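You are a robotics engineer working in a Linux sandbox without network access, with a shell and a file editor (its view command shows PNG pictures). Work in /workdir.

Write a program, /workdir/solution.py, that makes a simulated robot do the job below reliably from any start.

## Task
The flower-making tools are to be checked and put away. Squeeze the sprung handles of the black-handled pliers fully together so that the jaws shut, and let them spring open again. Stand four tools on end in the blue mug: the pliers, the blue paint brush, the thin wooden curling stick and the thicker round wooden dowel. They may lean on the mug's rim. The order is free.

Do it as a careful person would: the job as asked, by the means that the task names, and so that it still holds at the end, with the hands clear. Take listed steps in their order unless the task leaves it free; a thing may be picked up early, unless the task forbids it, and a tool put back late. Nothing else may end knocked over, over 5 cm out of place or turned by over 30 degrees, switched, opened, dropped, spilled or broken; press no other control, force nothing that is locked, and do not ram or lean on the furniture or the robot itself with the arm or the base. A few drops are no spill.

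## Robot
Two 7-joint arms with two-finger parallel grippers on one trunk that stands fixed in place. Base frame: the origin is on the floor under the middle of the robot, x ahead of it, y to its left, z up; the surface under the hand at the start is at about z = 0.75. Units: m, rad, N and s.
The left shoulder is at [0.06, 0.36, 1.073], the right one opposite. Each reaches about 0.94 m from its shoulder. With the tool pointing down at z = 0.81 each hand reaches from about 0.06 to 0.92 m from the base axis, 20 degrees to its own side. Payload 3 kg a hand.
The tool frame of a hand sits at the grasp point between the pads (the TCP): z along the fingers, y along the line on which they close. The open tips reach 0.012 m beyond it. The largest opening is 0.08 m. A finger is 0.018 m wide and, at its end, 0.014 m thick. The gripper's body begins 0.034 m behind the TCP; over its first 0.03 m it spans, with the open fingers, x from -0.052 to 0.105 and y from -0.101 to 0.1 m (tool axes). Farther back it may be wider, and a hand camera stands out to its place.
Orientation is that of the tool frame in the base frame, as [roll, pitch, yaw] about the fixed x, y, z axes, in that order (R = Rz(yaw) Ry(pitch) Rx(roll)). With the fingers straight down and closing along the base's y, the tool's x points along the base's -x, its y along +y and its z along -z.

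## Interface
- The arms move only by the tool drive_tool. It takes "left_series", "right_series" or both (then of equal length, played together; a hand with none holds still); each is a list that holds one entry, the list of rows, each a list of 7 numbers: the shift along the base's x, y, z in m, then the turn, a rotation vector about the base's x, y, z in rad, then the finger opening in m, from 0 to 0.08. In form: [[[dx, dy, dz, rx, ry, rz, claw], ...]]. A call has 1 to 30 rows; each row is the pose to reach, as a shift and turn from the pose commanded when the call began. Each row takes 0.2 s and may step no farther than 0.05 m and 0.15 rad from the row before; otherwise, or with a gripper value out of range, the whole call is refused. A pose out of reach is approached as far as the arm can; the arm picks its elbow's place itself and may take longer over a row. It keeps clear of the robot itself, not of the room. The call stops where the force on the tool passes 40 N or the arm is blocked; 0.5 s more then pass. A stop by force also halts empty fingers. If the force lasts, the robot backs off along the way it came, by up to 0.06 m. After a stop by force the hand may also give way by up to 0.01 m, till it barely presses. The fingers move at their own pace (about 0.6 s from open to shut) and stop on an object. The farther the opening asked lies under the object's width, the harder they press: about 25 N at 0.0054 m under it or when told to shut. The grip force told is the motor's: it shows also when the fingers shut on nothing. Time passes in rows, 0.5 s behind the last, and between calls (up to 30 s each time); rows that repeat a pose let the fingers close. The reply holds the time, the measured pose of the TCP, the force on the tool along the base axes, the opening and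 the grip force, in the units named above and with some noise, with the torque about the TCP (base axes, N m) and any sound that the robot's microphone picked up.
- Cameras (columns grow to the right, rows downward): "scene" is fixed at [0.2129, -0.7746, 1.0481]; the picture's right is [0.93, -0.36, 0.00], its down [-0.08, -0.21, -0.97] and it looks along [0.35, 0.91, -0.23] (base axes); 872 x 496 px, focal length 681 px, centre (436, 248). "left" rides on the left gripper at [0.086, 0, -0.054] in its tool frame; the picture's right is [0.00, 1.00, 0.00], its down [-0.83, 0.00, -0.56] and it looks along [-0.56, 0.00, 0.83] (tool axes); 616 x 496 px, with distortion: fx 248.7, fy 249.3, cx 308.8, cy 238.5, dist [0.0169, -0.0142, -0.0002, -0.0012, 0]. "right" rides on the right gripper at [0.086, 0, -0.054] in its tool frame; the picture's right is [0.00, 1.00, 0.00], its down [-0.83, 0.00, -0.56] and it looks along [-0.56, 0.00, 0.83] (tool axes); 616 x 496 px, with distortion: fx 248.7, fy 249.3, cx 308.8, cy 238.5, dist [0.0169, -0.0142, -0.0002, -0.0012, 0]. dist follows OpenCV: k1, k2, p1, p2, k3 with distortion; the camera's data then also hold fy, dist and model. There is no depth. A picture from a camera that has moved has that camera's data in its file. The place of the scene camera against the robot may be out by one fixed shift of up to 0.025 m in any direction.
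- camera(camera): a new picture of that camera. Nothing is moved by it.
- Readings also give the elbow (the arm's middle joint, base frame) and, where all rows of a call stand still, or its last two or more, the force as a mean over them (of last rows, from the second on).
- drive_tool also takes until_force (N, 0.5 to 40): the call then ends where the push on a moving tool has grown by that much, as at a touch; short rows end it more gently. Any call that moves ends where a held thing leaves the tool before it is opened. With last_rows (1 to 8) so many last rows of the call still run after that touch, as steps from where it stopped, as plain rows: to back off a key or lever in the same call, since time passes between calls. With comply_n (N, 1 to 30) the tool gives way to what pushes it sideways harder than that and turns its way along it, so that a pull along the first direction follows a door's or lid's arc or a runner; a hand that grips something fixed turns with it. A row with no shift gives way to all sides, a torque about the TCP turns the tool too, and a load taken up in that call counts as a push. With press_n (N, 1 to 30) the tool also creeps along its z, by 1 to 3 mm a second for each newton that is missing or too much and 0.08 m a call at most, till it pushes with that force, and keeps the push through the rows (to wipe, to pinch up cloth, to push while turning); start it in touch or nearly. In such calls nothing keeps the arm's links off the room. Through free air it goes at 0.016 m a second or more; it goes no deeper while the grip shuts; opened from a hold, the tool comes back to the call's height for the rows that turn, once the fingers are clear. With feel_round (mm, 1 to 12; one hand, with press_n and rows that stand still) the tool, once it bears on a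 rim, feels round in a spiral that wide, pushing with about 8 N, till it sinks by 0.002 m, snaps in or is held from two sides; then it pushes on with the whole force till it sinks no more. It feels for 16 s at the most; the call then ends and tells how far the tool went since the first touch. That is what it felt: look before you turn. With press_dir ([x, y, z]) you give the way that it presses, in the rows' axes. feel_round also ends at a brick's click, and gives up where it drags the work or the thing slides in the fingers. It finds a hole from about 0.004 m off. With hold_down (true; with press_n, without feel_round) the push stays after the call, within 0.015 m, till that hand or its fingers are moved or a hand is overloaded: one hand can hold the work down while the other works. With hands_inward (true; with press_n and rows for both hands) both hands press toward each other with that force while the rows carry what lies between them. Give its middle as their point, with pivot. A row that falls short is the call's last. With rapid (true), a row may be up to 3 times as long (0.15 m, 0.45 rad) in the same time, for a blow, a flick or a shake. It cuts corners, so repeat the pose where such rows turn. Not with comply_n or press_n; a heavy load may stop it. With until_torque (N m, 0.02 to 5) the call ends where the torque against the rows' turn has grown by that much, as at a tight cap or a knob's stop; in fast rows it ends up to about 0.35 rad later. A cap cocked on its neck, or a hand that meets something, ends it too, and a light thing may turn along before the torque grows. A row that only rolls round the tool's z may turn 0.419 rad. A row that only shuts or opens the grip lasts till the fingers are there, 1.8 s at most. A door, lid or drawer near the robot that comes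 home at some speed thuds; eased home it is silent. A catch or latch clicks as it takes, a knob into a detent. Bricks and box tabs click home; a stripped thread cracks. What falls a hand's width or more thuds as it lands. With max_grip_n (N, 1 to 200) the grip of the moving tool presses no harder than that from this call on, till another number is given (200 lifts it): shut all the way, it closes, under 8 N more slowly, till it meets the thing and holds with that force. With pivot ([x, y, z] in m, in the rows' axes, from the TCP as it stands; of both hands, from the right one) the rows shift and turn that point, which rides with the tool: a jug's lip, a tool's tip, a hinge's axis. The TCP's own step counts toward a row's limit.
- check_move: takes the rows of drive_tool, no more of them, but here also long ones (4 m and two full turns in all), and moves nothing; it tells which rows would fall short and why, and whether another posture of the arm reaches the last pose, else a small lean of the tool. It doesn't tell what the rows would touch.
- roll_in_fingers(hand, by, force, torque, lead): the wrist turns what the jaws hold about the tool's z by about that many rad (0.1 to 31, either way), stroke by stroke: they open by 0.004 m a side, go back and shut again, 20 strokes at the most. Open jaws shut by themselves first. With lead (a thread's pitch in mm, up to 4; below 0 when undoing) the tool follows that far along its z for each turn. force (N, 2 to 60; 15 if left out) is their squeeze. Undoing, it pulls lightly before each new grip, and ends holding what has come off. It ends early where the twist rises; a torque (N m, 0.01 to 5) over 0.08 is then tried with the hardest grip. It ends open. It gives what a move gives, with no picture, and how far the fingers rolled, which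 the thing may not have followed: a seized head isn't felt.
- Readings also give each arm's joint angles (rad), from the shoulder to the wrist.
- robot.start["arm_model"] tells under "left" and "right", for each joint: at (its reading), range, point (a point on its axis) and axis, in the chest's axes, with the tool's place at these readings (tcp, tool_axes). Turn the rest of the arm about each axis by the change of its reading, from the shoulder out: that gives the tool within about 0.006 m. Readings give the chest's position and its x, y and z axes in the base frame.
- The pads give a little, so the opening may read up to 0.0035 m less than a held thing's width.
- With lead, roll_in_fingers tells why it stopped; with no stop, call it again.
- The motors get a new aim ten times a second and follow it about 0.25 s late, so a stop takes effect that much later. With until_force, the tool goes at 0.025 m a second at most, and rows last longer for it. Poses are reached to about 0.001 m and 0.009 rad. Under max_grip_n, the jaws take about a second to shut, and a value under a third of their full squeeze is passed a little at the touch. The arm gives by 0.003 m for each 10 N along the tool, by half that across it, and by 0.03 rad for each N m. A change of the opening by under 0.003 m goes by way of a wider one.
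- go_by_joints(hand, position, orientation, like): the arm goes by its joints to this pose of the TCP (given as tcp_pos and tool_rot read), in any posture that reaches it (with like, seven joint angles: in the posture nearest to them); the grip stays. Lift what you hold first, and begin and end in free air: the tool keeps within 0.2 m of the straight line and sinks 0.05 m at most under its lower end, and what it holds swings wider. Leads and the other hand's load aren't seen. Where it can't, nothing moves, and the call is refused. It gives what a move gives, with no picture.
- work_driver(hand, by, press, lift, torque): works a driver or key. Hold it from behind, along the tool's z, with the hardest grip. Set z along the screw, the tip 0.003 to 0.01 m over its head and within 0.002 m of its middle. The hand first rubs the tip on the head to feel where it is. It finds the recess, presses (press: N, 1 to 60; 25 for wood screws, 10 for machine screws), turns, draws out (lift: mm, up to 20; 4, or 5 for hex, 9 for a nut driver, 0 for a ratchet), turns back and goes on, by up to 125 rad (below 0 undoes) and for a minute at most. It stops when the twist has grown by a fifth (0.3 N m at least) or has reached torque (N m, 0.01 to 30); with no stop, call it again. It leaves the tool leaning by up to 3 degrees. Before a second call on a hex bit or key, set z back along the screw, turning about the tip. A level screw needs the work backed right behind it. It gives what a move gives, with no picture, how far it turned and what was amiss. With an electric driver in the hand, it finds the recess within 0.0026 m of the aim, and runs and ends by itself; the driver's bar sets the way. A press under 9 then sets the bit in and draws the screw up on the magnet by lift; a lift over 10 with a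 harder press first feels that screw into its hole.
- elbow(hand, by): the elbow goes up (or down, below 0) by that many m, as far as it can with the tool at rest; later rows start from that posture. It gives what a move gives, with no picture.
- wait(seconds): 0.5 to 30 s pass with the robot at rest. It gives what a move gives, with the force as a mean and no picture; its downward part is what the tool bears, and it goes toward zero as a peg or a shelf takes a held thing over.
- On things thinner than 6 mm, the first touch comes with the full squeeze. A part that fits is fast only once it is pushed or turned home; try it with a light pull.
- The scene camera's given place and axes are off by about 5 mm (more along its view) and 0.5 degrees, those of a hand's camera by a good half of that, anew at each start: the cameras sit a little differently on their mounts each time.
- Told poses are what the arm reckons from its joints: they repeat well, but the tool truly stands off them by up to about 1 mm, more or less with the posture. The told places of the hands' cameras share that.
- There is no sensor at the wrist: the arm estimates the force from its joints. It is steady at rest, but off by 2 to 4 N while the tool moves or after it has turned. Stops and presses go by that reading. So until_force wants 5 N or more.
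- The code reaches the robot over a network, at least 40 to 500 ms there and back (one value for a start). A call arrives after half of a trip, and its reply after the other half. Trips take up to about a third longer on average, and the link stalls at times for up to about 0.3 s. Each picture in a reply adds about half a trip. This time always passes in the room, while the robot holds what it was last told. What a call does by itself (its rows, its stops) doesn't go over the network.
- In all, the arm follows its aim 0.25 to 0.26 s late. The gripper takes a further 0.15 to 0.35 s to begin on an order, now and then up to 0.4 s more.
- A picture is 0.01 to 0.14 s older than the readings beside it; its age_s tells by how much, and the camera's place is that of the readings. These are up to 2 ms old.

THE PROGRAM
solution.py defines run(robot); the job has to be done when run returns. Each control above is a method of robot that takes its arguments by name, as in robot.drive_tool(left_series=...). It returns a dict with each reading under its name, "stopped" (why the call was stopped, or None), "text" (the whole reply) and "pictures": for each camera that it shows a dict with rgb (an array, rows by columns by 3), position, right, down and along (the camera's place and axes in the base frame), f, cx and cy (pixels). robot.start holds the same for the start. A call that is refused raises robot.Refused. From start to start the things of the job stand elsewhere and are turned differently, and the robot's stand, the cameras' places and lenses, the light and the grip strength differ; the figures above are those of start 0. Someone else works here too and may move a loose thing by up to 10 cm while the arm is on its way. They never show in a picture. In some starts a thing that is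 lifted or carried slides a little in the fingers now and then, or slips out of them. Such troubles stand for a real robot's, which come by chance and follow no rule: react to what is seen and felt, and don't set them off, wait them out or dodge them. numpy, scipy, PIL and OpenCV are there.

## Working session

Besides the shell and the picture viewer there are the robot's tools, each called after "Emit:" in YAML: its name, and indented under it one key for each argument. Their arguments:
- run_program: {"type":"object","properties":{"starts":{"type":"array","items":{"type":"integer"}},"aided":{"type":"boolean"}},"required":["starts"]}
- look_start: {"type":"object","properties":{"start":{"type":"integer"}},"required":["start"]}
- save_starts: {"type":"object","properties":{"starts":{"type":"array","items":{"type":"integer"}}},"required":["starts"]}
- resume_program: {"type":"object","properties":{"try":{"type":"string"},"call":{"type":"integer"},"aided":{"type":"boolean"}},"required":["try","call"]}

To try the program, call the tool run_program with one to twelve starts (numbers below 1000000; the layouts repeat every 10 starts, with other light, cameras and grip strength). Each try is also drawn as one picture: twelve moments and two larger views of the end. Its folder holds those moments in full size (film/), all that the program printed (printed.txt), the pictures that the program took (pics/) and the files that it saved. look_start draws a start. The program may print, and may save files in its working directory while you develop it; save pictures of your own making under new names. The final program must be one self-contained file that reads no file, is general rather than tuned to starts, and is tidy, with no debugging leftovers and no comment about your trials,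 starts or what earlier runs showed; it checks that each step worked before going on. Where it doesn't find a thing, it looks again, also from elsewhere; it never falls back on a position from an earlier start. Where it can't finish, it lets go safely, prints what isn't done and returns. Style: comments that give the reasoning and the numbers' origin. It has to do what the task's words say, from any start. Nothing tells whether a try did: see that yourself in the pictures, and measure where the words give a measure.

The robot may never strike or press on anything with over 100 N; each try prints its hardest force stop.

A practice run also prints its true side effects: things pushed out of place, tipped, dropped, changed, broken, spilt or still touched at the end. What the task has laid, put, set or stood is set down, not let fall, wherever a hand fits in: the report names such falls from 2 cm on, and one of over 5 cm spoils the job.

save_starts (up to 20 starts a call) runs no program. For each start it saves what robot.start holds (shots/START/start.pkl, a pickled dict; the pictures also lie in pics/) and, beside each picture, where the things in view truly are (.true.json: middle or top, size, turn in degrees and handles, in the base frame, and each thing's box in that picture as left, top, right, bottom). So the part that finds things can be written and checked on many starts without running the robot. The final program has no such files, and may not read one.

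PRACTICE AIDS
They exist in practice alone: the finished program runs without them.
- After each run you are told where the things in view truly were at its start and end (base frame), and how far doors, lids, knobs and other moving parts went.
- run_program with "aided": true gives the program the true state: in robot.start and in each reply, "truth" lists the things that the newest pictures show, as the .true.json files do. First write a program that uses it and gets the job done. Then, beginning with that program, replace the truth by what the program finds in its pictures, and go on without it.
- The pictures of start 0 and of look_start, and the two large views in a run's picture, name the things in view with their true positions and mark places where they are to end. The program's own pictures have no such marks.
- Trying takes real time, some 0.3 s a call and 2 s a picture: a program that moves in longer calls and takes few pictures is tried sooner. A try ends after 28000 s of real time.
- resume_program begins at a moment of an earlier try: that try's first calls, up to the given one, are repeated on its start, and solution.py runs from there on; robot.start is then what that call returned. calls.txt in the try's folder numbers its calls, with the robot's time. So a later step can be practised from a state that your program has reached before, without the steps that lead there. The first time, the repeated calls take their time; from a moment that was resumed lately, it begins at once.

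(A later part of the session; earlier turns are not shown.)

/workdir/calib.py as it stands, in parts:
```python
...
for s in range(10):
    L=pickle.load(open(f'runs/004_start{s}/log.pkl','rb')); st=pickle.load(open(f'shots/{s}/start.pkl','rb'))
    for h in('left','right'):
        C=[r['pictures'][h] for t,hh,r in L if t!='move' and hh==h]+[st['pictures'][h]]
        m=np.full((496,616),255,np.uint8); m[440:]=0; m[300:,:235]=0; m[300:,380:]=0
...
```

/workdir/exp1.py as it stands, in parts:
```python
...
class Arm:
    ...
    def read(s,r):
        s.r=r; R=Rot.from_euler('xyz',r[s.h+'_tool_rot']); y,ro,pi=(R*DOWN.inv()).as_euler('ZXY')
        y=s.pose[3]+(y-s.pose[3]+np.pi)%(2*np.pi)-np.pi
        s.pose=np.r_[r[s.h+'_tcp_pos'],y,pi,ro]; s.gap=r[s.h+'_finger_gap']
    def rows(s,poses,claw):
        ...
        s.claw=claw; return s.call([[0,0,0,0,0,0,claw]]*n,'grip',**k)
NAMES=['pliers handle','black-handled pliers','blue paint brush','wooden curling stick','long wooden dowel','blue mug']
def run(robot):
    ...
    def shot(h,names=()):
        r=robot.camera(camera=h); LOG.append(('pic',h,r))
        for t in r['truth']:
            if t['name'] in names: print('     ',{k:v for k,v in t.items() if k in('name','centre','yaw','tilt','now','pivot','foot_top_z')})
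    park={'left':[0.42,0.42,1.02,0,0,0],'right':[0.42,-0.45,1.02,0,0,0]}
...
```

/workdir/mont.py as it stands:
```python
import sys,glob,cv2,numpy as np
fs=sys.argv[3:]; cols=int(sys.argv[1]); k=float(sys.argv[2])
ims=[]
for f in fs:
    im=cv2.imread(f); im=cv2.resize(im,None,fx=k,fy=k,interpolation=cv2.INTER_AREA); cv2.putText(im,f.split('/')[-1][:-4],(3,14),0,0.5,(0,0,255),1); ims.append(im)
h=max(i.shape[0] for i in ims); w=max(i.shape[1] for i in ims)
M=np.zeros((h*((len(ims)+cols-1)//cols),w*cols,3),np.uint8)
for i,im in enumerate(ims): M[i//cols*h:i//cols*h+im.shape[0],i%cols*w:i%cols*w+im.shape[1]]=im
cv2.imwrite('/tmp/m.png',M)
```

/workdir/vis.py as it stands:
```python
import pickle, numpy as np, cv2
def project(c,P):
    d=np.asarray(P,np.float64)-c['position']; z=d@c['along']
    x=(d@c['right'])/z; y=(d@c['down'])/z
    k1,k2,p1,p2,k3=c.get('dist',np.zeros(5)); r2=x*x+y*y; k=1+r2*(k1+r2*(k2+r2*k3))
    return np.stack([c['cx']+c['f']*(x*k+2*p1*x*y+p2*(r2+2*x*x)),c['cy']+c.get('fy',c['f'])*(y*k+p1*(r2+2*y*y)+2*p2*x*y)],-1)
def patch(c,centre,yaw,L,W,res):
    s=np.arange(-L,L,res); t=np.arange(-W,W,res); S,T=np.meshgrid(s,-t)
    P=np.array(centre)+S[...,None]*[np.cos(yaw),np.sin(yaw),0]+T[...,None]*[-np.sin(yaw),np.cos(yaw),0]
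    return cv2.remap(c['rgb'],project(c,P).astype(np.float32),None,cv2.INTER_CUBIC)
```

View /tmp/m.png

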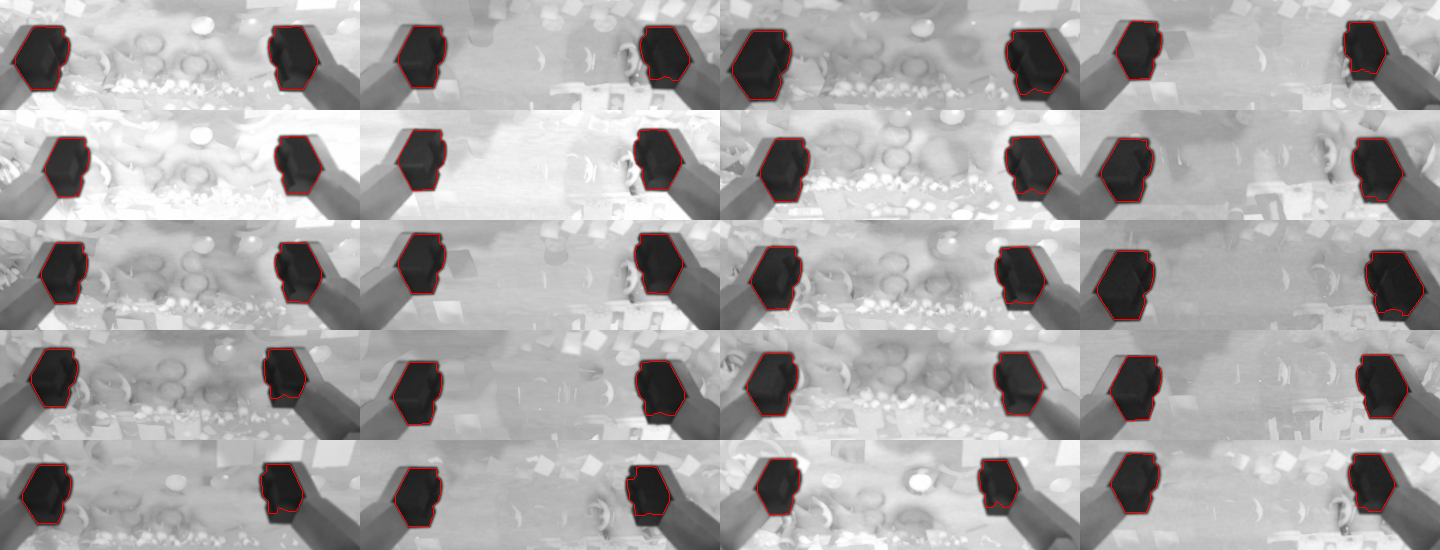

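```bash
cd /workdir; cat > /tmp/a.py <<'E'
import sys; sys.path.insert(0,'/workdir')
from vis import *
np.set_printoptions(suppress=True,precision=3,linewidth=200)
out=[];FG=[];BG=[]
for s in range(10):
    L=pickle.load(open(f'runs/004_start{s}/log.pkl','rb'))
    for t,h,r in L:
        if t!='sweep': continue
        c=r['pictures'][h]; T={x['name']:x for x in r['truth']}
        x=T['wooden curling stick' if h=='left' else 'long wooden dowel']
        if abs(x['centre'][1]-c['position'][1])>0.06: continue
        p=np.log(patch(c,x['centre'],np.radians(x['yaw']),0.07,0.025,0.001)+4.).mean(1); p-=np.median(p,0)
        b=p[:,2]-p[:,1]; a=p[:,0]-p[:,1]; i=15+np.argmax((b+3*a)[15:35])
        print(s,h,'a',a[i].round(3),'b',b[i].round(3),'L',p[i,1].round(2),p[i-8:i+9,1].min().round(2))
        if (s,h) in((2,'left'),(9,'right'),(5,'right')):
            l=cv2.GaussianBlur(np.log(c['rgb']+4.),(0,0),0.8); a=l[...,0]-l[...,1]; b=l[...,2]-l[...,1]
            f=b+3*a; f-=np.median(f[150:280,200:400]); a-=np.median(a[150:280,200:400])
            g=lambda z:np.repeat(np.clip(128+z,0,255).astype(np.uint8)[...,None],3,2)
            out.append(np.hstack([c['rgb'],g(a*1200),g(f*300)])[60:440])
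cv2.imwrite('/tmp/m.png',np.vstack(out[:3])[...,::-1])
E
python3 /tmp/a.py
```

```text
0 left a -0.002 b 0.113 L -0.01 -0.22
0 right a 0.003 b 0.107 L 0.06 -0.2
1 left a 0.005 b 0.086 L -0.06 -0.22
1 right a -0.002 b 0.127 L 0.07 -0.2
2 left a 0.006 b 0.082 L -0.08 -0.18
2 right a 0.023 b 0.028 L -0.12 -0.21
3 left a -0.001 b 0.105 L -0.03 -0.15
3 left a 0.009 b 0.058 L -0.09 -0.24
3 right a 0.002 b 0.109 L 0.07 -0.21
4 left a 0.006 b 0.104 L -0.05 -0.16
4 right a 0.004 b 0.107 L 0.05 -0.25
4 right a -0.001 b 0.143 L 0.16 -0.14
5 left a 0.014 b 0.094 L -0.09 -0.23
5 right a 0.015 b 0.051 L -0.12 -0.24
6 left a 0.009 b 0.062 L 0.02 -0.24
6 right a 0.019 b 0.077 L -0.07 -0.27
7 left a 0.01 b 0.099 L -0.06 -0.17
7 left a 0.001 b 0.102 L -0.03 -0.17
7 right a -0.002 b 0.123 L 0.09 -0.27
8 left a -0.002 b 0.108 L 0.02 -0.1
8 right a 0.001 b 0.089 L 0.05 -0.16
9 left a -0.001 b 0.074 L -0.02 -0.12
9 right a -0.01 b 0.119 L 0.07 -0.36
```

View /tmp/m.png

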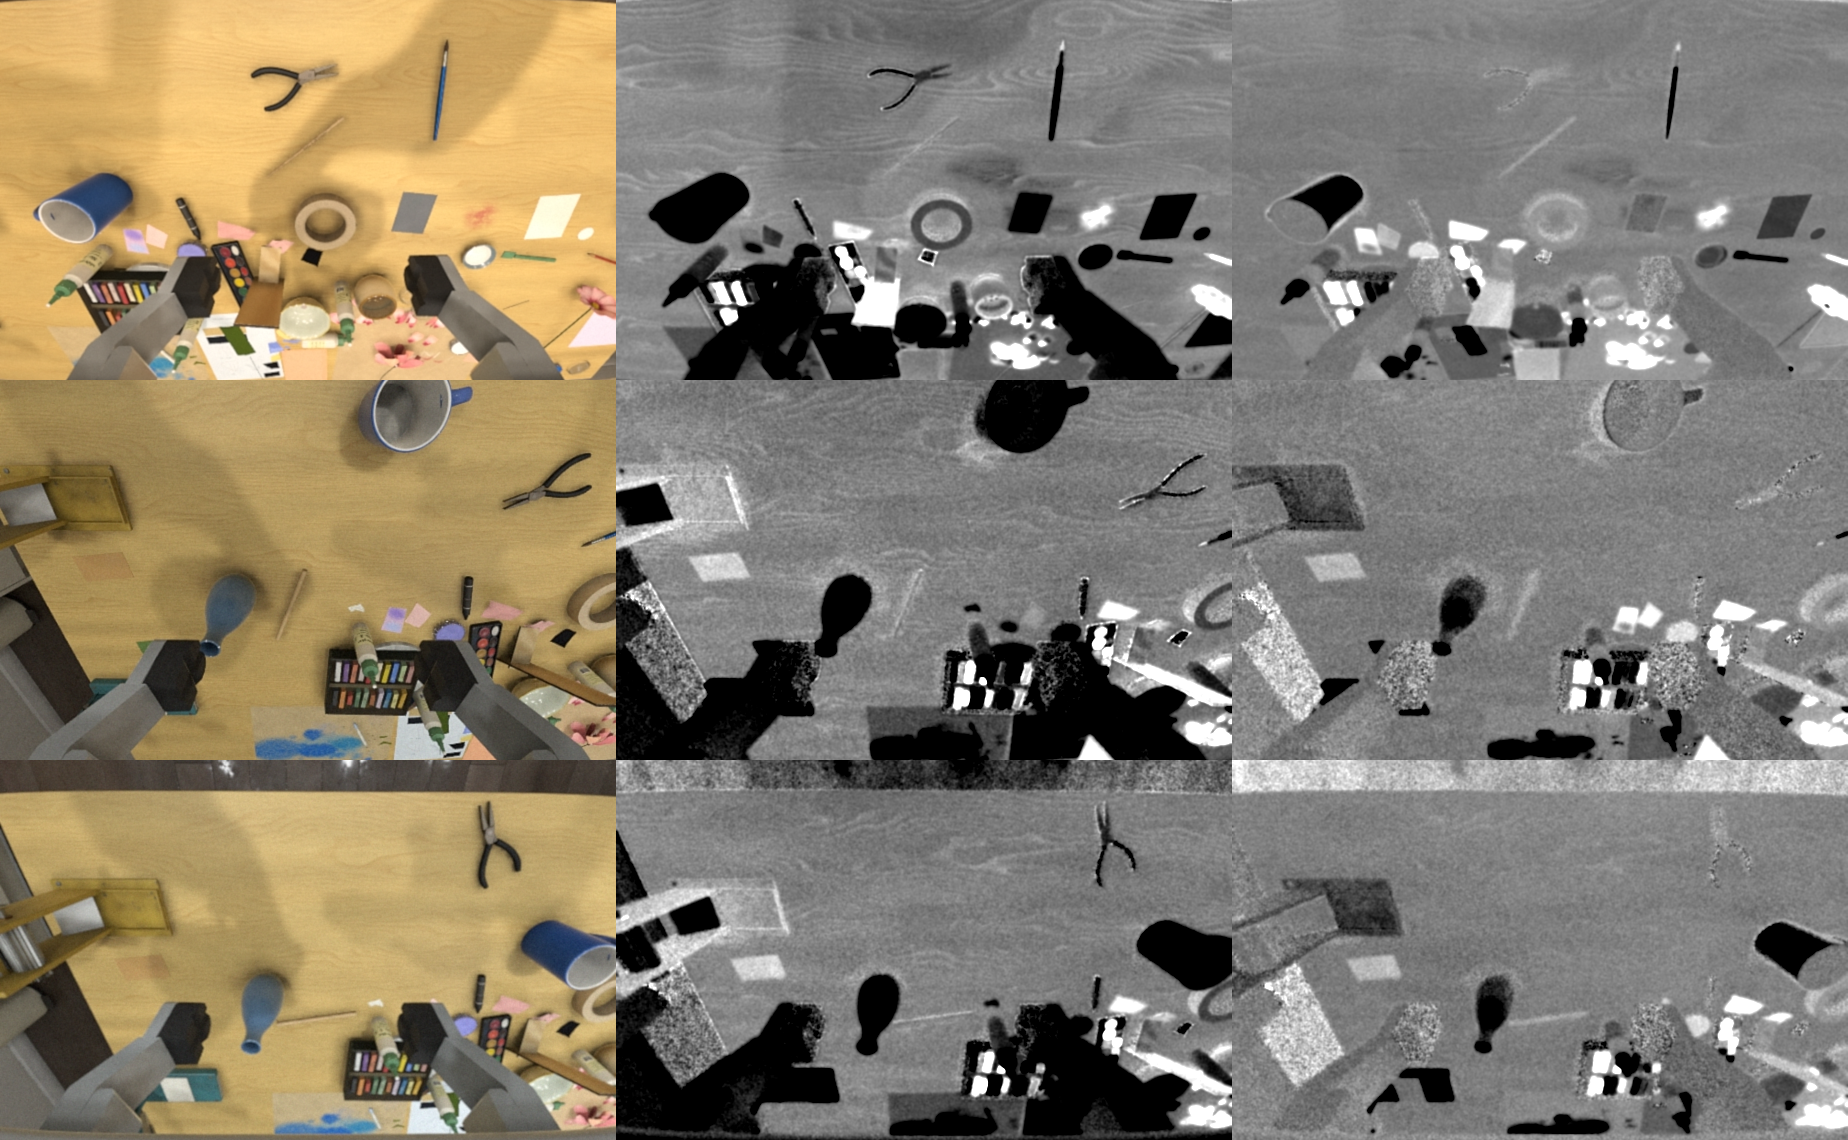

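```bash
mkdir -p /workdir/src; cd /workdir; cat > /tmp/a.py <<'E'
import sys; sys.path.insert(0,'/workdir')
from vis import *
from scipy import ndimage
from scipy.spatial.transform import Rotation as Rot
np.set_printoptions(suppress=True,precision=2,linewidth=200)
BA=pickle.load(open('calib.pkl','rb')); ims=[];D=[];RAW=[]
def cross(p):
    # first place where the profile has risen half way
    lo=np.median(p[:6]); hi=np.median(p[-8:]); t=(lo+hi)/2; i=np.argmax(p>t); return i-(p[i]-t)/(p[i]-p[i-1])
for s in range(10):
    L=pickle.load(open(f'runs/004_start{s}/log.pkl','rb')); st=pickle.load(open(f'shots/{s}/start.pkl','rb'))
    for h in('left','right'):
        C=[r['pictures'][h] for t,hh,r in L if t=='sweep' and hh==h]
        off=[]
        for k,(t,hh,r) in enumerate(L):
            if t!='move' and hh==h:
                m=L[k-1][2]; c=r['pictures'][h]; R=Rot.from_euler('xyz',m[h+'_tool_rot'])
                off.append(np.r_[R.inv().apply(c['position']-m[h+'_tcp_pos'])*1000,(R.inv()*Rot.from_matrix(np.c_[c['right'],c['down'],c['along']])).as_euler('xyz',degrees=True)])
        if s<2: print('mount',np.mean(off,0),np.std(off,0))
        G=np.max([cv2.GaussianBlur(c['rgb'].max(2).astype(np.float32),(0,0),0.8) for c in C],0)
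        c=st['pictures'][h]; Rt=Rot.from_euler('xyz',st[h+'_tool_rot']).as_matrix(); pt=np.array(st[h+'_tcp_pos'])
        Rc=np.c_[c['right'],c['down'],c['along']]
        uv=[]; B=cv2.blur(G,(31,51))
        for sg in(-1,1):
            u,v=project(c,pt+Rt@[0,sg*0.044,0.003]).astype(int)
            du,dv=cv2.minMaxLoc(B[v-35:v+35,u-40:u+40])[2]; u+=du-40; v+=dv-35
            top=v-cross(G[v:v-55:-1,u-sg*8-3:u-sg*8+4].mean(1))
            inner=u-sg*cross(G[v-25:v+5,u:u-sg*45:-sg].min(0))
            uv.append((inner,top))
        K=np.array([[c['f'],0,c['cx']],[0,c['fy'],c['cy']],[0,0,1]])
        n=cv2.undistortPoints(np.array(uv).reshape(-1,1,2),K,c['dist']).reshape(-1,2)
        z=0.08/(n[1,0]-n[0,0]); P=np.r_[n.mean(0),1]*z
        x=BA[s,h]; Pc=Rot.from_rotvec(np.radians(x[3:6])).apply(P)+x[:3]/1000
        print(s,h,P*1000,Pc*1000,np.degrees((n[1,1]-n[0,1])/(n[1,0]-n[0,0])).round(2),x[5].round(2)); D.append(Pc);RAW.append(P)
print(np.median(D,0)*1000,np.std(D,0)*1000,np.mean(RAW,0)*1000,np.std(RAW,0)*1000, Rt.T@(Rc@np.median(D,0)+c['position']-pt)*1000)
E
python3 /tmp/a.py
```

```text
mount [ 85.89   0.78 -53.99 -34.25   0.05  89.97] [0.64 0.39 0.23 0.05 0.04 0.07]
0 left [ -3.99  30.83 101.16] [ -0.01  31.77 104.48] 0.11 -0.02
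mount [ 86.67   0.38 -53.49 -34.25   0.06  89.95] [0.42 0.39 0.24 0.05 0.05 0.05]
0 right [  1.64  31.79 104.33] [  0.25  32.02 105.28] -0.03 -0.2
mount [ 85.38   0.01 -54.14 -34.23   0.12  89.99] [0.42 0.48 0.2  0.08 0.07 0.1 ]
1 left [-0.25 30.01 93.99] [  0.55  30.61 108.52] 0.01 0.0
mount [ 85.96   0.63 -53.57 -34.25   0.12  89.99] [0.45 0.42 0.42 0.05 0.11 0.11]
1 right [ -2.96  32.04 111.38] [  0.7   29.57 107.77] 0.03 -0.18
2 left [  1.45  33.34 108.61] [ -0.22  30.79 105.4 ] -0.25 0.18
2 right [  0.38  29.86 107.07] [  0.47  30.31 105.89] -0.17 0.11
3 left [  3.33  31.92 102.77] [  0.04  30.82 105.89] -0.25 0.49
3 right [ -2.48  31.93 101.45] [  0.18  30.46 106.18] -0.04 -0.23
4 left [  1.02  31.24 107.28] [  0.11  31.34 105.18] 0.13 -0.08
4 right [  0.45  27.19 106.5 ] [  0.08  30.97 107.38] -0.02 0.05
5 left [ -0.2   31.9  103.72] [  0.45  30.66 104.53] 0.1 -0.0
5 right [ 0.25 31.01 95.78] [ -0.03  31.29 106.68] 0.07 -0.05
6 left [ -3.73  29.87 109.18] [  0.09  31.03 105.87] 0.11 0.08
6 right [ -0.02  33.88 104.41] [  1.17  31.51 104.71] -0.42 0.15
7 left [ -1.21  29.71 102.38] [  0.16  31.09 105.36] -0.08 0.26
7 right [ -0.06  31.21 103.16] [ -0.54  31.51 107.21] -0.35 0.09
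8 left [ -5.63  31.66 107.  ] [  0.31  32.83 103.28] -0.15 0.01
8 right [ -2.24  33.67 109.14] [ -0.04  30.95 105.07] -0.43 0.39
9 left [ -4.3   31.37 113.4 ] [  1.38  31.46 103.31] 0.16 -0.05
9 right [ -2.14  27.23 106.79] [ -0.12  30.56 106.69] 0.07 -0.25
[  0.13  31.   105.64] [0.44 0.68 1.34] [ -1.03  31.08 104.97] [2.26 1.73 4.63] [ 1.12  0.86 16.18]
```

```bash
cd /workdir; python3 mont.py 5 0.6 $(ls runs/003_start0/pics/*.png | grep -v scene | tail -n +17 | head -25)
```

```text
(no output)
```

View /tmp/m.png

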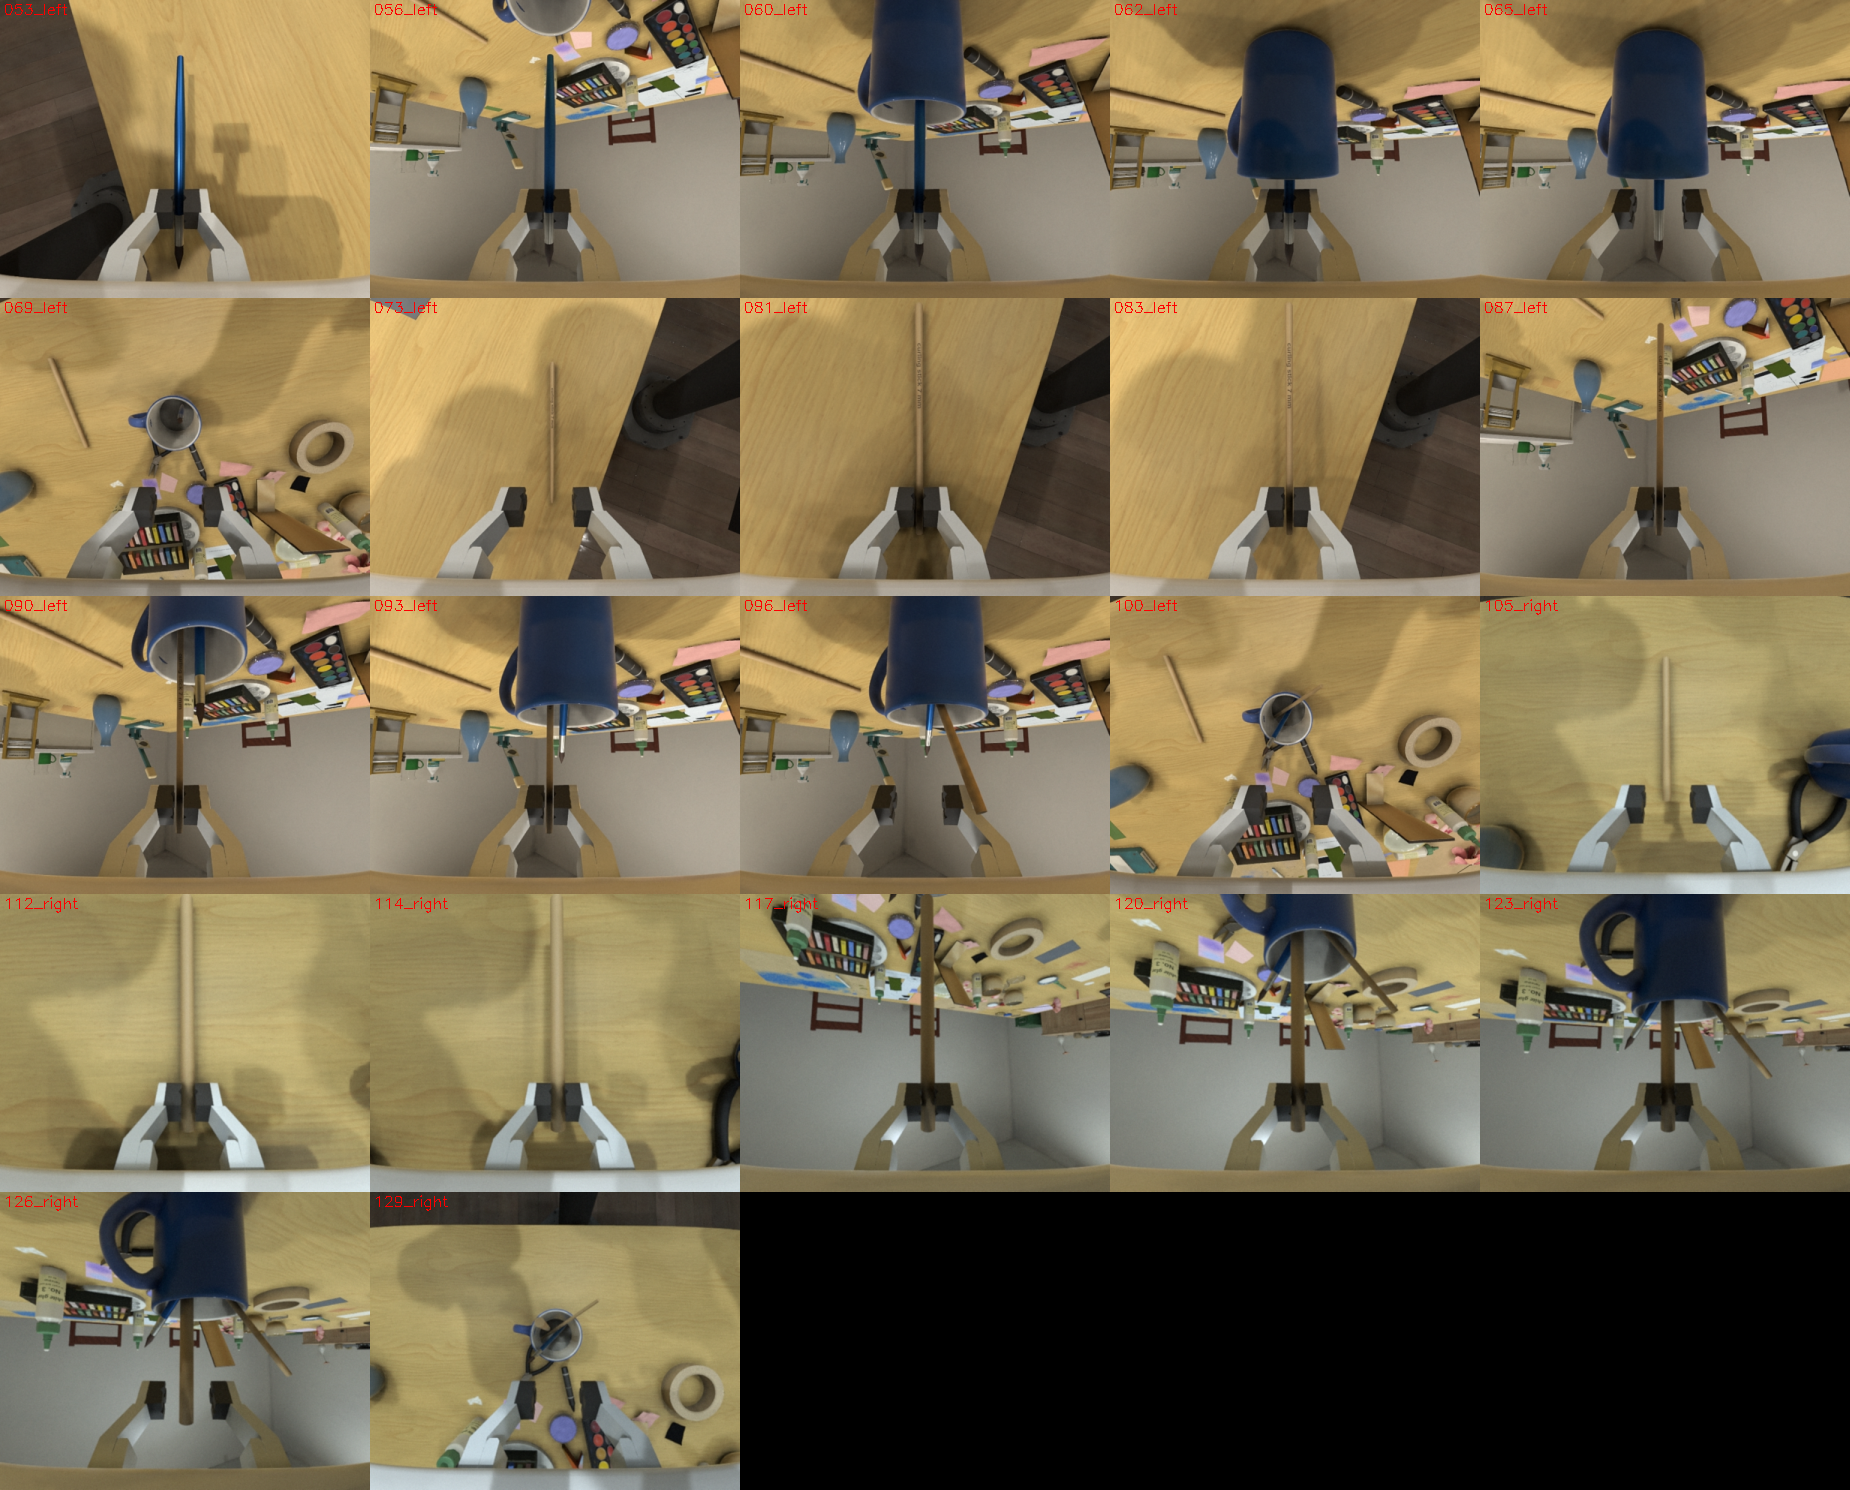

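```bash
cd /workdir; sed -e "s/{'stopped': None}//; s/'name': //; s/'centre': //; s/'foot_top_z'//" runs/003_start0/printed.txt | sed -n '/===== wooden/,/^out/p' | grep -v "mug\|pliers\|dowel" | cut -c1-400; grep "^look\|^touch" runs/003_start0/printed.txt | cut -c150-600
```

```text
===== wooden curling stick
hover 82.6 [ 0.4539  0.5168  0.8349  1.9449  0.702  -0.0027] F [-6.5, -2.3, 1.3] gap 0.0302 0.1 q [0.539, 0.565, -1.129, 2.445, 1.323, 1.279, 0.372] 
      {'wooden curling stick', [0.477, 0.458, 0.754], 'yaw': 111.0, 'tilt': 0, : [0.75, 0.757]}
down 84.2 [ 0.4553  0.5168  0.77    1.9346  0.702  -0.0012] F [-6.2, -2.6, 0.5] gap 0.0302 0.1 q [0.4, 0.745, -0.951, 2.377, 1.47, 1.304, 0.26] 
touch 86.5 [ 0.4547  0.5173  0.7652  1.9346  0.702  -0.0012] F [-0.9, -0.8, 1.5] gap 0.0302 0.0 q [0.387, 0.756, -0.937, 2.372, 1.477, 1.302, 0.253] {'stopped': "stopped in row 9 (left hand): the force on the tool changed by as much as was asked; the commanded pose now lies on the row's line, as far along as the tool got", 'stopped in row 9 (left hand)': "the force on the tool changed by as much a
   touch dz 0.0002223781953933912
[-0.6, 0.2, 0.8]
up1 88.3 [0.4546 0.5173 0.7661 1.9353 0.695  0.0003] F [-0.9, 0.4, -0.7] gap 0.0302 0.0 q [0.394, 0.75, -0.942, 2.375, 1.475, 1.293, 0.258] 
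   dz 0.0011223781953934031
grip 89.7 [0.4546 0.5173 0.7661 1.9353 0.693  0.0003] F [-0.6, 0.2, -0.6] gap 0.006 24.7 q [0.394, 0.752, -0.942, 2.375, 1.475, 1.293, 0.258] 
      {'wooden curling stick', [0.477, 0.458, 0.754], 'yaw': 111.0, 'tilt': 0, : [0.75, 0.757]}
lift 90.8 [0.4534 0.5165 0.7946 1.9373 0.7    0.0027] F [-1.2, -0.9, 0.8] gap 0.006 25.2 q [0.44, 0.67, -1.005, 2.407, 1.407, 1.288, 0.302] 
      {'wooden curling stick', [0.476, 0.457, 0.783], 'yaw': 111.0, 'tilt': 0, : [0.779, 0.787]}
over 95.9 [ 0.5529  0.116   1.0365  0.2268 -0.332   0.0006] F [4.1, 2.7, -0.5] gap 0.006 24.8 q [2.049, 0.951, -1.707, 2.241, 0.963, 0.963, 0.087] 
over 98.3 [ 0.6055 -0.0962  1.0631 -0.678  -0.873  -0.0004] F [5.0, 1.7, -0.6] gap 0.006 25.8 q [1.817, 0.707, -1.199, 1.906, 1.644, 0.374, -1.103] 
      {'wooden curling stick', [0.621, -0.109, 1.0], 'yaw': 140.0, 'tilt': 96, : [0.917, 1.082]}
in 103.6 [ 0.6056 -0.0978  0.9525 -0.6858 -0.873  -0.001 ] F [1.7, 1.5, 0.7] gap 0.006 25.0 q [1.698, 0.873, -1.051, 1.862, 2.054, 0.384, -1.408] 
      {'blue paint brush', [0.619, -0.09, 0.829], 'yaw': -87.0, 'tilt': 90, : [0.757, 0.902]}
      {'wooden curling stick', [0.621, -0.11, 0.889], 'yaw': 139.0, 'tilt': 96, : [0.807, 0.972]}
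in 106.2 [ 0.605  -0.097   0.9061 -0.6788 -0.873  -0.001 ] F [0.2, -0.1, -1.5] gap 0.006 25.2 q [1.669, 0.965, -1.012, 1.836, 2.206, 0.398, -1.492] 
      {'blue paint brush', [0.642, -0.113, 0.818], 'yaw': -43.0, 'tilt': 55, : [0.756, 0.88]}
      {'wooden curling stick', [0.62, -0.109, 0.843], 'yaw': 140.0, 'tilt': 96, : [0.76, 0.925]}
grip 107.7 [ 0.6051 -0.0966  0.9061 -0.6768 -0.873  -0.001 ] F [-0.1, 0.1, -0.9] gap 0.0301 0.1 q [1.669, 0.965, -1.012, 1.838, 2.208, 0.4, -1.494] 
      {'blue paint brush', [0.641, -0.112, 0.817], 'yaw': -45.0, 'tilt': 54, : [0.756, 0.878]}
      {'wooden curling stick', [0.617, -0.094, 0.827], 'yaw': 123.0, 'tilt': 123, : [0.757, 0.898]}
out 109.4 [ 0.5805 -0.077   1.0311 -0.6768 -0.871  -0.001 ] F [0.2, 0.3, -1.0] gap 0.0301 0.1 q [1.852, 0.648, -1.166, 2.002, 1.798, 0.309, -1.286] 
{'stopped': "stopped in row 9 (left hand): the force on the tool changed by as much as was asked; the commanded pose now lies on the row's line, as far along as the tool got", 'stopped in row 9 (left hand)': "the force on the tool changed by as much as was asked; the commanded pose now lies on the row's line, as far along as the tool got"}
stopped': None}
{'stopped': "stopped in row 9 (left hand): the force on the tool changed by as much as was asked; the commanded pose now lies on the row's line, as far along as the tool got", 'stopped in row 9 (left hand)': "the force on the tool changed by as much as was asked; the commanded pose now lies on the row's line, as far along as the tool got"}
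opped': None}
{'stopped': "stopped in row 9 (left hand): the force on the tool changed by as much as was asked; the commanded pose now lies on the row's line, as far along as the tool got", 'stopped in row 9 (left hand)': "the force on the tool changed by as much as was asked; the commanded pose now lies on the row's line, as far along as the tool got"}
stopped': None}
topped': "stopped in row 9 (right hand): the force on the tool changed by as much as was asked; the commanded pose now lies on the row's line, as far along as the tool got", 'stopped in row 9 (right hand)': "the force on the tool changed by as much as was asked; the commanded pose now lies on the row's line, as far along as the tool got"}
{'stopped': None}
```

```bash
cd /workdir; cat > src/a_head.py <<'E'
"""Check the pliers and stand the four flower-making tools in the blue mug.

Both hand cameras sweep the table. That gives the places of the tools and the mug, and a map of
heights that the hands keep clear of. Each tool is then gripped near its upper end, measured in
the hand, turned upright and lowered to a free spot of the mug's floor. A tool that no hand can
take straight to the mug is first laid down where one can.

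A hand's pose is [x, y, z, yaw, pitch, roll]. With all angles zero the fingers point down and the
camera is on the robot's side; a positive pitch swings the fingers toward the camera's side.
Units are m, rad and N. Sizes and colours of things are measured in rectified camera pictures.
"""
import itertools
from dataclasses import dataclass

import cv2
import numpy as np
from scipy import ndimage
from scipy.spatial.transform import Rotation

DEG = np.pi / 180
TABLE = 0.75                    # as given; the last millimetres are felt for at each grip
UP = np.array([0, 0, 1.0, 0, 0, 0])

RIM = TABLE + 0.095             # the mug's rim, floor and radii
MUG_FLOOR = TABLE + 0.007
MUG_INNER, MUG_OUTER, MUG_HANDLE = 0.0355, 0.039, 0.077

CELL = 0.002                    # about one pixel of the sweep's pictures
MAP_LOW, MAP_HIGH = np.array([0.26, -0.9]), np.array([1.06, 0.9])     # all that a hand reaches


def heading(angle):
    """Unit vectors in the table's plane."""
    return np.stack([np.cos(angle), np.sin(angle)], -1)


def wrap(angle):
    return (angle + np.pi) % (2 * np.pi) - np.pi


def ramp(value, zero, one):
    """A soft threshold that runs from 0 at `zero` to 1 at `one`."""
    return np.clip((value - zero) / (one - zero), 0, 1)


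def lattice(*axes):
    """All combinations of the axes' values, one to a row."""
    return np.stack(np.meshgrid(*axes, indexing="ij"), -1).reshape(-1, len(axes))


def at_height(xy, z):
    xy = np.asarray(xy)
    return np.concatenate([xy, np.broadcast_to(z, xy.shape[:-1])[..., None]], -1)


def pick(image, pixels, outside=np.nan):
    """Bilinear samples of an image at any array of (column, row)."""
    flat = np.asarray(pixels, np.float32).reshape(-1, 2)
    block = np.pad(flat, ((0, -len(flat) % 1024), (0, 0))).reshape(-1, 1024, 2)
    values = cv2.remap(image, block, None, cv2.INTER_LINEAR, borderValue=(outside,) * 4)
    values = values.reshape(-1, *image.shape[2:])[:len(flat)]
    return values.reshape(pixels.shape[:-1] + image.shape[2:])


def disc(radius, cell):
    return cv2.getStructuringElement(cv2.MORPH_ELLIPSE, (2 * round(radius / cell) + 1,) * 2)


def climb(score, start, steps, rounds=4):
    """Maximise a vectorised score on ever finer lattices; gives the best point and its score."""
    offsets = lattice(*[np.arange(-2, 3) * step for step in steps])
    for level in range(rounds):
        trials = start + offsets / 2 ** level
        scores = score(trials)
        start = trials[np.argmax(scores)]
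    return start, float(scores.max())


def rotation(pose):
    """The tool frame's orientation at a pose."""
    return Rotation.from_euler("ZXY", [pose[3], pose[5], pose[4] + np.pi])


def placed(pose, points):
    """Points of the tool frame in the base frame."""
    return pose[:3] + np.asarray(points) @ rotation(pose).as_matrix().T


E
cat > src/b_view.py <<'E'
# ---------------------------------------------------------------------------------- pictures

class View:
    """A hand camera's picture, with its colours taken relative to the table's.

    The three channels are log green ("light"), log red/green ("red") and log blue/green ("blue").
    With the table's own values taken off, exposure and colour cast drop out.
    """

    def __init__(self, picture, pose, gap, mount_error):
        self.picture, self.pose, self.gap = picture, pose.copy(), gap
        self.axes = np.column_stack([picture[name] for name in ("right", "down", "along")])
        self.origin = picture["position"] + self.axes @ mount_error
        smooth = cv2.GaussianBlur(picture["rgb"].astype(np.float32), (0, 0), 0.6)
        red, green, blue = cv2.split(np.log(smooth + 4))
        self.colours = cv2.merge([green, red - green, blue - green])
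        hand = self.own_hand()
        yellow = (green - blue > 0.3) & (red > green - 0.05) & (green > np.log(60)) & ~hand
        self.colours -= np.median(self.colours[yellow if yellow.any() else ~hand], axis=0)
        self.scenery = np.where(hand[..., None], np.nan, self.colours).astype(np.float32)

    def project(self, points):
        """Pixels of base-frame points; those behind or far beside the lens land off the picture."""
        local = (points - self.origin) @ self.axes
        depth = np.maximum(local[..., 2], 1e-3)
        x, y = local[..., 0] / depth, local[..., 1] / depth
        k1, k2, p1, p2, k3 = self.picture["dist"]
        xc, yc = np.clip(x, -2, 2), np.clip(y, -2, 2)
        r2 = np.minimum(xc * xc + yc * yc, 3.5)       # farther out the polynomial folds back
        radial = 1 + r2 * (k1 + r2 * (k2 + r2 * k3))
        u = x * radial + 2 * p1 * xc * yc + p2 * (r2 + 2 * xc * xc)
        v = y * radial + 2 * p2 * xc * yc + p1 * (r2 + 2 * yc * yc)
        return np.stack([self.picture["cx"] + self.picture["f"] * u,
                         self.picture["cy"] + self.picture["fy"] * v], -1)

    def own_hand(self):
        """Mask of the two fingers (pad and shank) and the gripper's body."""
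        half = self.gap / 2
        boxes = [((-0.022, 0.022), (-0.11, -0.05, 0, 0.05, 0.11), (-0.05, -0.035))]
        for side in (-1, 1):
            boxes.append(((-0.010, 0.010), side * (half + np.r_[-0.001, 0.016]), (-0.010, 0.013)))
            boxes.append(((-0.012, 0.012), side * (half + np.r_[0.005, 0.028]), (-0.036, -0.008)))
        mask = np.zeros(self.picture["rgb"].shape[:2], np.uint8)
        for box in boxes:
            corners = self.project(placed(self.pose, lattice(*box))).astype(np.int32)
            cv2.fillConvexPoly(mask, cv2.convexHull(corners), 1)
        return cv2.dilate(mask, np.ones((5, 5), np.uint8)) > 0

    def sample(self, points):
        """Colours seen toward base-frame points; NaN where the hand or the frame hides them."""
        return pick(self.scenery, self.project(points))


def find_mount_error(pictures):
    """How far a hand camera sits from its told place, in its own axes, from its wide-open pads.

    The brightest value of each pixel over several pictures leaves only the black pads dark. The
    corner of each pad's top and inner edge then shows where the camera is: a camera in its told
    place has these corners at x = -0.04 and 0.04, y = 0.031, z = 0.1056.
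    """
    def edge(profile):
        level = (np.median(profile[:6]) + np.median(profile[-8:])) / 2
        i = max(1, np.argmax(profile > level))
        return i - (profile[i] - level) / max(profile[i] - profile[i - 1], 1e-3)

    first = pictures[0]
    lens = np.array([[first["f"], 0, first["cx"]], [0, first["fy"], first["cy"]], [0, 0, 1]])
    bright = np.max([cv2.GaussianBlur(p["rgb"].max(2).astype(np.float32), (0, 0), 0.8)
                     for p in pictures], 0)
    coarse = cv2.blur(bright, (31, 51))               # a pad's size in the picture
    corners = []
    for side in (-1, 1):
        u, v, _ = (lens @ [side * 0.475, 0.41, 1]).astype(int)       # toward the pad's middle
        du, dv = cv2.minMaxLoc(coarse[v - 35:v + 35, u - 40:u + 40])[2]
        u, v = u + du - 40, v + dv - 35
        inward = u - 8 * side
        corners.append([u - side * edge(bright[v - 25:v + 5, u:u - 45 * side:-side].min(0)),
                        v - edge(bright[v:v - 55:-1, inward - 3:inward + 4].mean(1))])
    rays = cv2.undistortPoints(np.array(corners, float)[:, None], lens,
                               np.array(first["dist"], float))[:, 0]
    seen = np.r_[rays.mean(0), 1] * 0.08 / (rays[1, 0] - rays[0, 0])
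    error = np.array([0, 0.031, 0.1056]) - seen
    credible = np.all(np.abs(error) < [0.012, 0.012, 0.025])     # four times the stated scatter
    return error if credible else np.zeros(3)


class Grid:
    """Square cells over a part of the table; rows run along x and columns along y."""

    def __init__(self, low, high, cell):
        self.low, self.cell = np.asarray(low), cell
        self.xy = np.stack(np.meshgrid(*[np.arange(a, b, cell) for a, b in zip(low, high)],
                                       indexing="ij"), -1)

    def read(self, image, xy, outside=0.0):
        return pick(image, ((xy - self.low) / self.cell)[..., ::-1], outside)


def woody(colours):
    """True for the table and bare wood, lit or shaded."""
    light, red, blue = np.moveaxis(colours, -1, 0)
    return (light > -0.9) & (np.abs(red) < 0.11) & (np.abs(blue) < 0.27)


def blueness(colours):
    """The mug's glaze and the brush's handle have blue minus red of 1.5 to 2.5, grey has 0.8."""
    return np.nan_to_num(ramp(colours[..., 2] - colours[..., 1], 0.9, 1.4))


def greyness(colours):
    lead = colours[..., 2] - colours[..., 1]
    return np.nan_to_num(ramp(lead, 0.25, 0.45) * ramp(lead, 1.3, 1.0)
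                         * ramp(colours[..., 1], 0.02, -0.05))


class TableTop:
    """What lies flat on the table, seen from straight above and pieced together from views."""

    def __init__(self, views, grid):
        self.grid = grid
        total = np.zeros(grid.xy.shape[:2] + (3,), np.float32)
        weight = np.zeros(grid.xy.shape[:2], np.float32)
        points = at_height(grid.xy, TABLE + 0.004)        # the height of a lying tool's axis
        for view in views:
            colours = view.sample(points)
            # Patches wider than any tool are other things, or tall ones that hide the table.
            wide = cv2.morphologyEx((~woody(colours)).astype(np.uint8), cv2.MORPH_OPEN,
                                    disc(0.015, grid.cell))
            usable = (cv2.dilate(wide, disc(0.003, grid.cell)) == 0) & np.isfinite(colours[..., 0])
            share = usable / np.sum((points - view.origin) ** 2, -1) ** 4      # near is sharp
            total += np.nan_to_num(colours) * share[..., None]
            weight += share
        colours = total / np.where(weight > 0, weight, np.nan)[..., None]
        light, red, blue = np.moveaxis(np.nan_to_num(colours), -1, 0)
        self.bare = woody(colours)
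        # In this mix of the two hues shadows cancel, and the rods' wood lies 0.1 over the table's.
        tan = np.where(ndimage.binary_erosion(self.bare), blue + 2.5 * red, 0).astype(np.float32)
        self.cues = {"tan": cv2.GaussianBlur(tan, (0, 0), 0.0013 / grid.cell) / 0.1,
                     "blue": (ramp(blue - red, 0.3, 1.5) * ramp(blue, 0.3, 0.6)).astype(np.float32),
                     "black": (ramp(light, -0.3, -1.3) * ramp(blue, 0, 0.2)).astype(np.float32)}


E
cat > off.py <<'E'
import pickle,sys,glob,time,os
exec(''.join(open(f).read() for f in sorted(glob.glob('/workdir/src/[a-y]_*.py'))))
np.set_printoptions(suppress=True,precision=3,linewidth=200)
def pose_of(r,h):
    R=Rotation.from_euler('xyz',r[h+'_tool_rot'])*Rotation.from_euler('y',-np.pi); y,ro,pi=R.as_euler('ZXY')
    return np.r_[r[h+'_tcp_pos'],y,pi,ro]
def load_old(run,s):
    L=pickle.load(open(f'/workdir/runs/{run}/log.pkl','rb')); L0=pickle.load(open(f'/workdir/runs/004_start{s}/log.pkl','rb'))
    err={h:find_mount_error([r['pictures'][h] for t,hh,r in L0 if t=='sweep' and hh==h]) for h in('left','right')}
    V=[]
    for t,h,r in L:
        if t=='move': m=r
        elif h!='scene':
            v=View(r['pictures'][h],pose_of(m,h),m[h+'_finger_gap'],err[h]); v.tag=t; v.hand=h; v.truth={x['name']:x for x in r['truth']}; V.append(v)
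    return V
def g8(z): return np.repeat(np.clip(z*255,0,255).astype(np.uint8)[...,None],3,2)
def show(im): cv2.imwrite('/tmp/m.png',np.ascontiguousarray(im[...,::-1]))
E
cat > /tmp/a.py <<'E'
exec(open('/workdir/off.py').read())
V=load_old('003_start0',0); out=[]
for i in(5,4):
    v=V[i-1]; u=-heading(v.pose[3]); S,T=np.meshgrid(np.arange(-0.03,0.13,0.0002),np.arange(-0.04,0.04,0.0002))
    P=at_height(v.pose[:2]+S[...,None]*u+T[...,None]*[u[1],-u[0]],0.7545); im=pick(v.picture['rgb'],v.project(P),0).copy()
    for k in range(0,800,50): im[::4,k]=(0,255,255)
    for k in range(0,400,50): im[k,::4]=(0,255,255)
    out.append(im[:400,:800]); print(v.pose,v.truth['pliers handle'])
V=[v for v in load_old('004_start7',7) if v.tag=='sweep']; t=time.time(); T=TableTop(V,Grid(MAP_LOW,MAP_HIGH,CELL)); print(time.time()-t)
show(np.vstack([np.hstack(out),np.hstack([g8(T.cues['tan']/3+0.5)[:,50:850],np.dstack([T.cues['black'],T.bare*0.4,T.cues['blue']]).__mul__(255).astype(np.uint8)[:,50:850]])]))
E
python3 /tmp/a.py
```

```text
[ 0.584  0.217  0.766 -1.871  0.693 -0.   ] {'name': 'pliers handle', 'centre': [0.609, 0.249, 0.754], 'moves': 'turns', 'axis': [0.0, 0.0, -1.0], 'pivot': [0.605, 0.283, 0.755], 'now': -0.0, 'shut_open': [0.0, 14.0]}
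[ 0.584  0.217  0.766 -1.871  0.693 -0.   ] {'name': 'pliers handle', 'centre': [0.605, 0.251, 0.754], 'moves': 'turns', 'axis': [0.0, 0.0, -1.0], 'pivot': [0.606, 0.285, 0.755], 'now': 14.0, 'shut_open': [0.0, 14.0]}
0.48613572120666504
```

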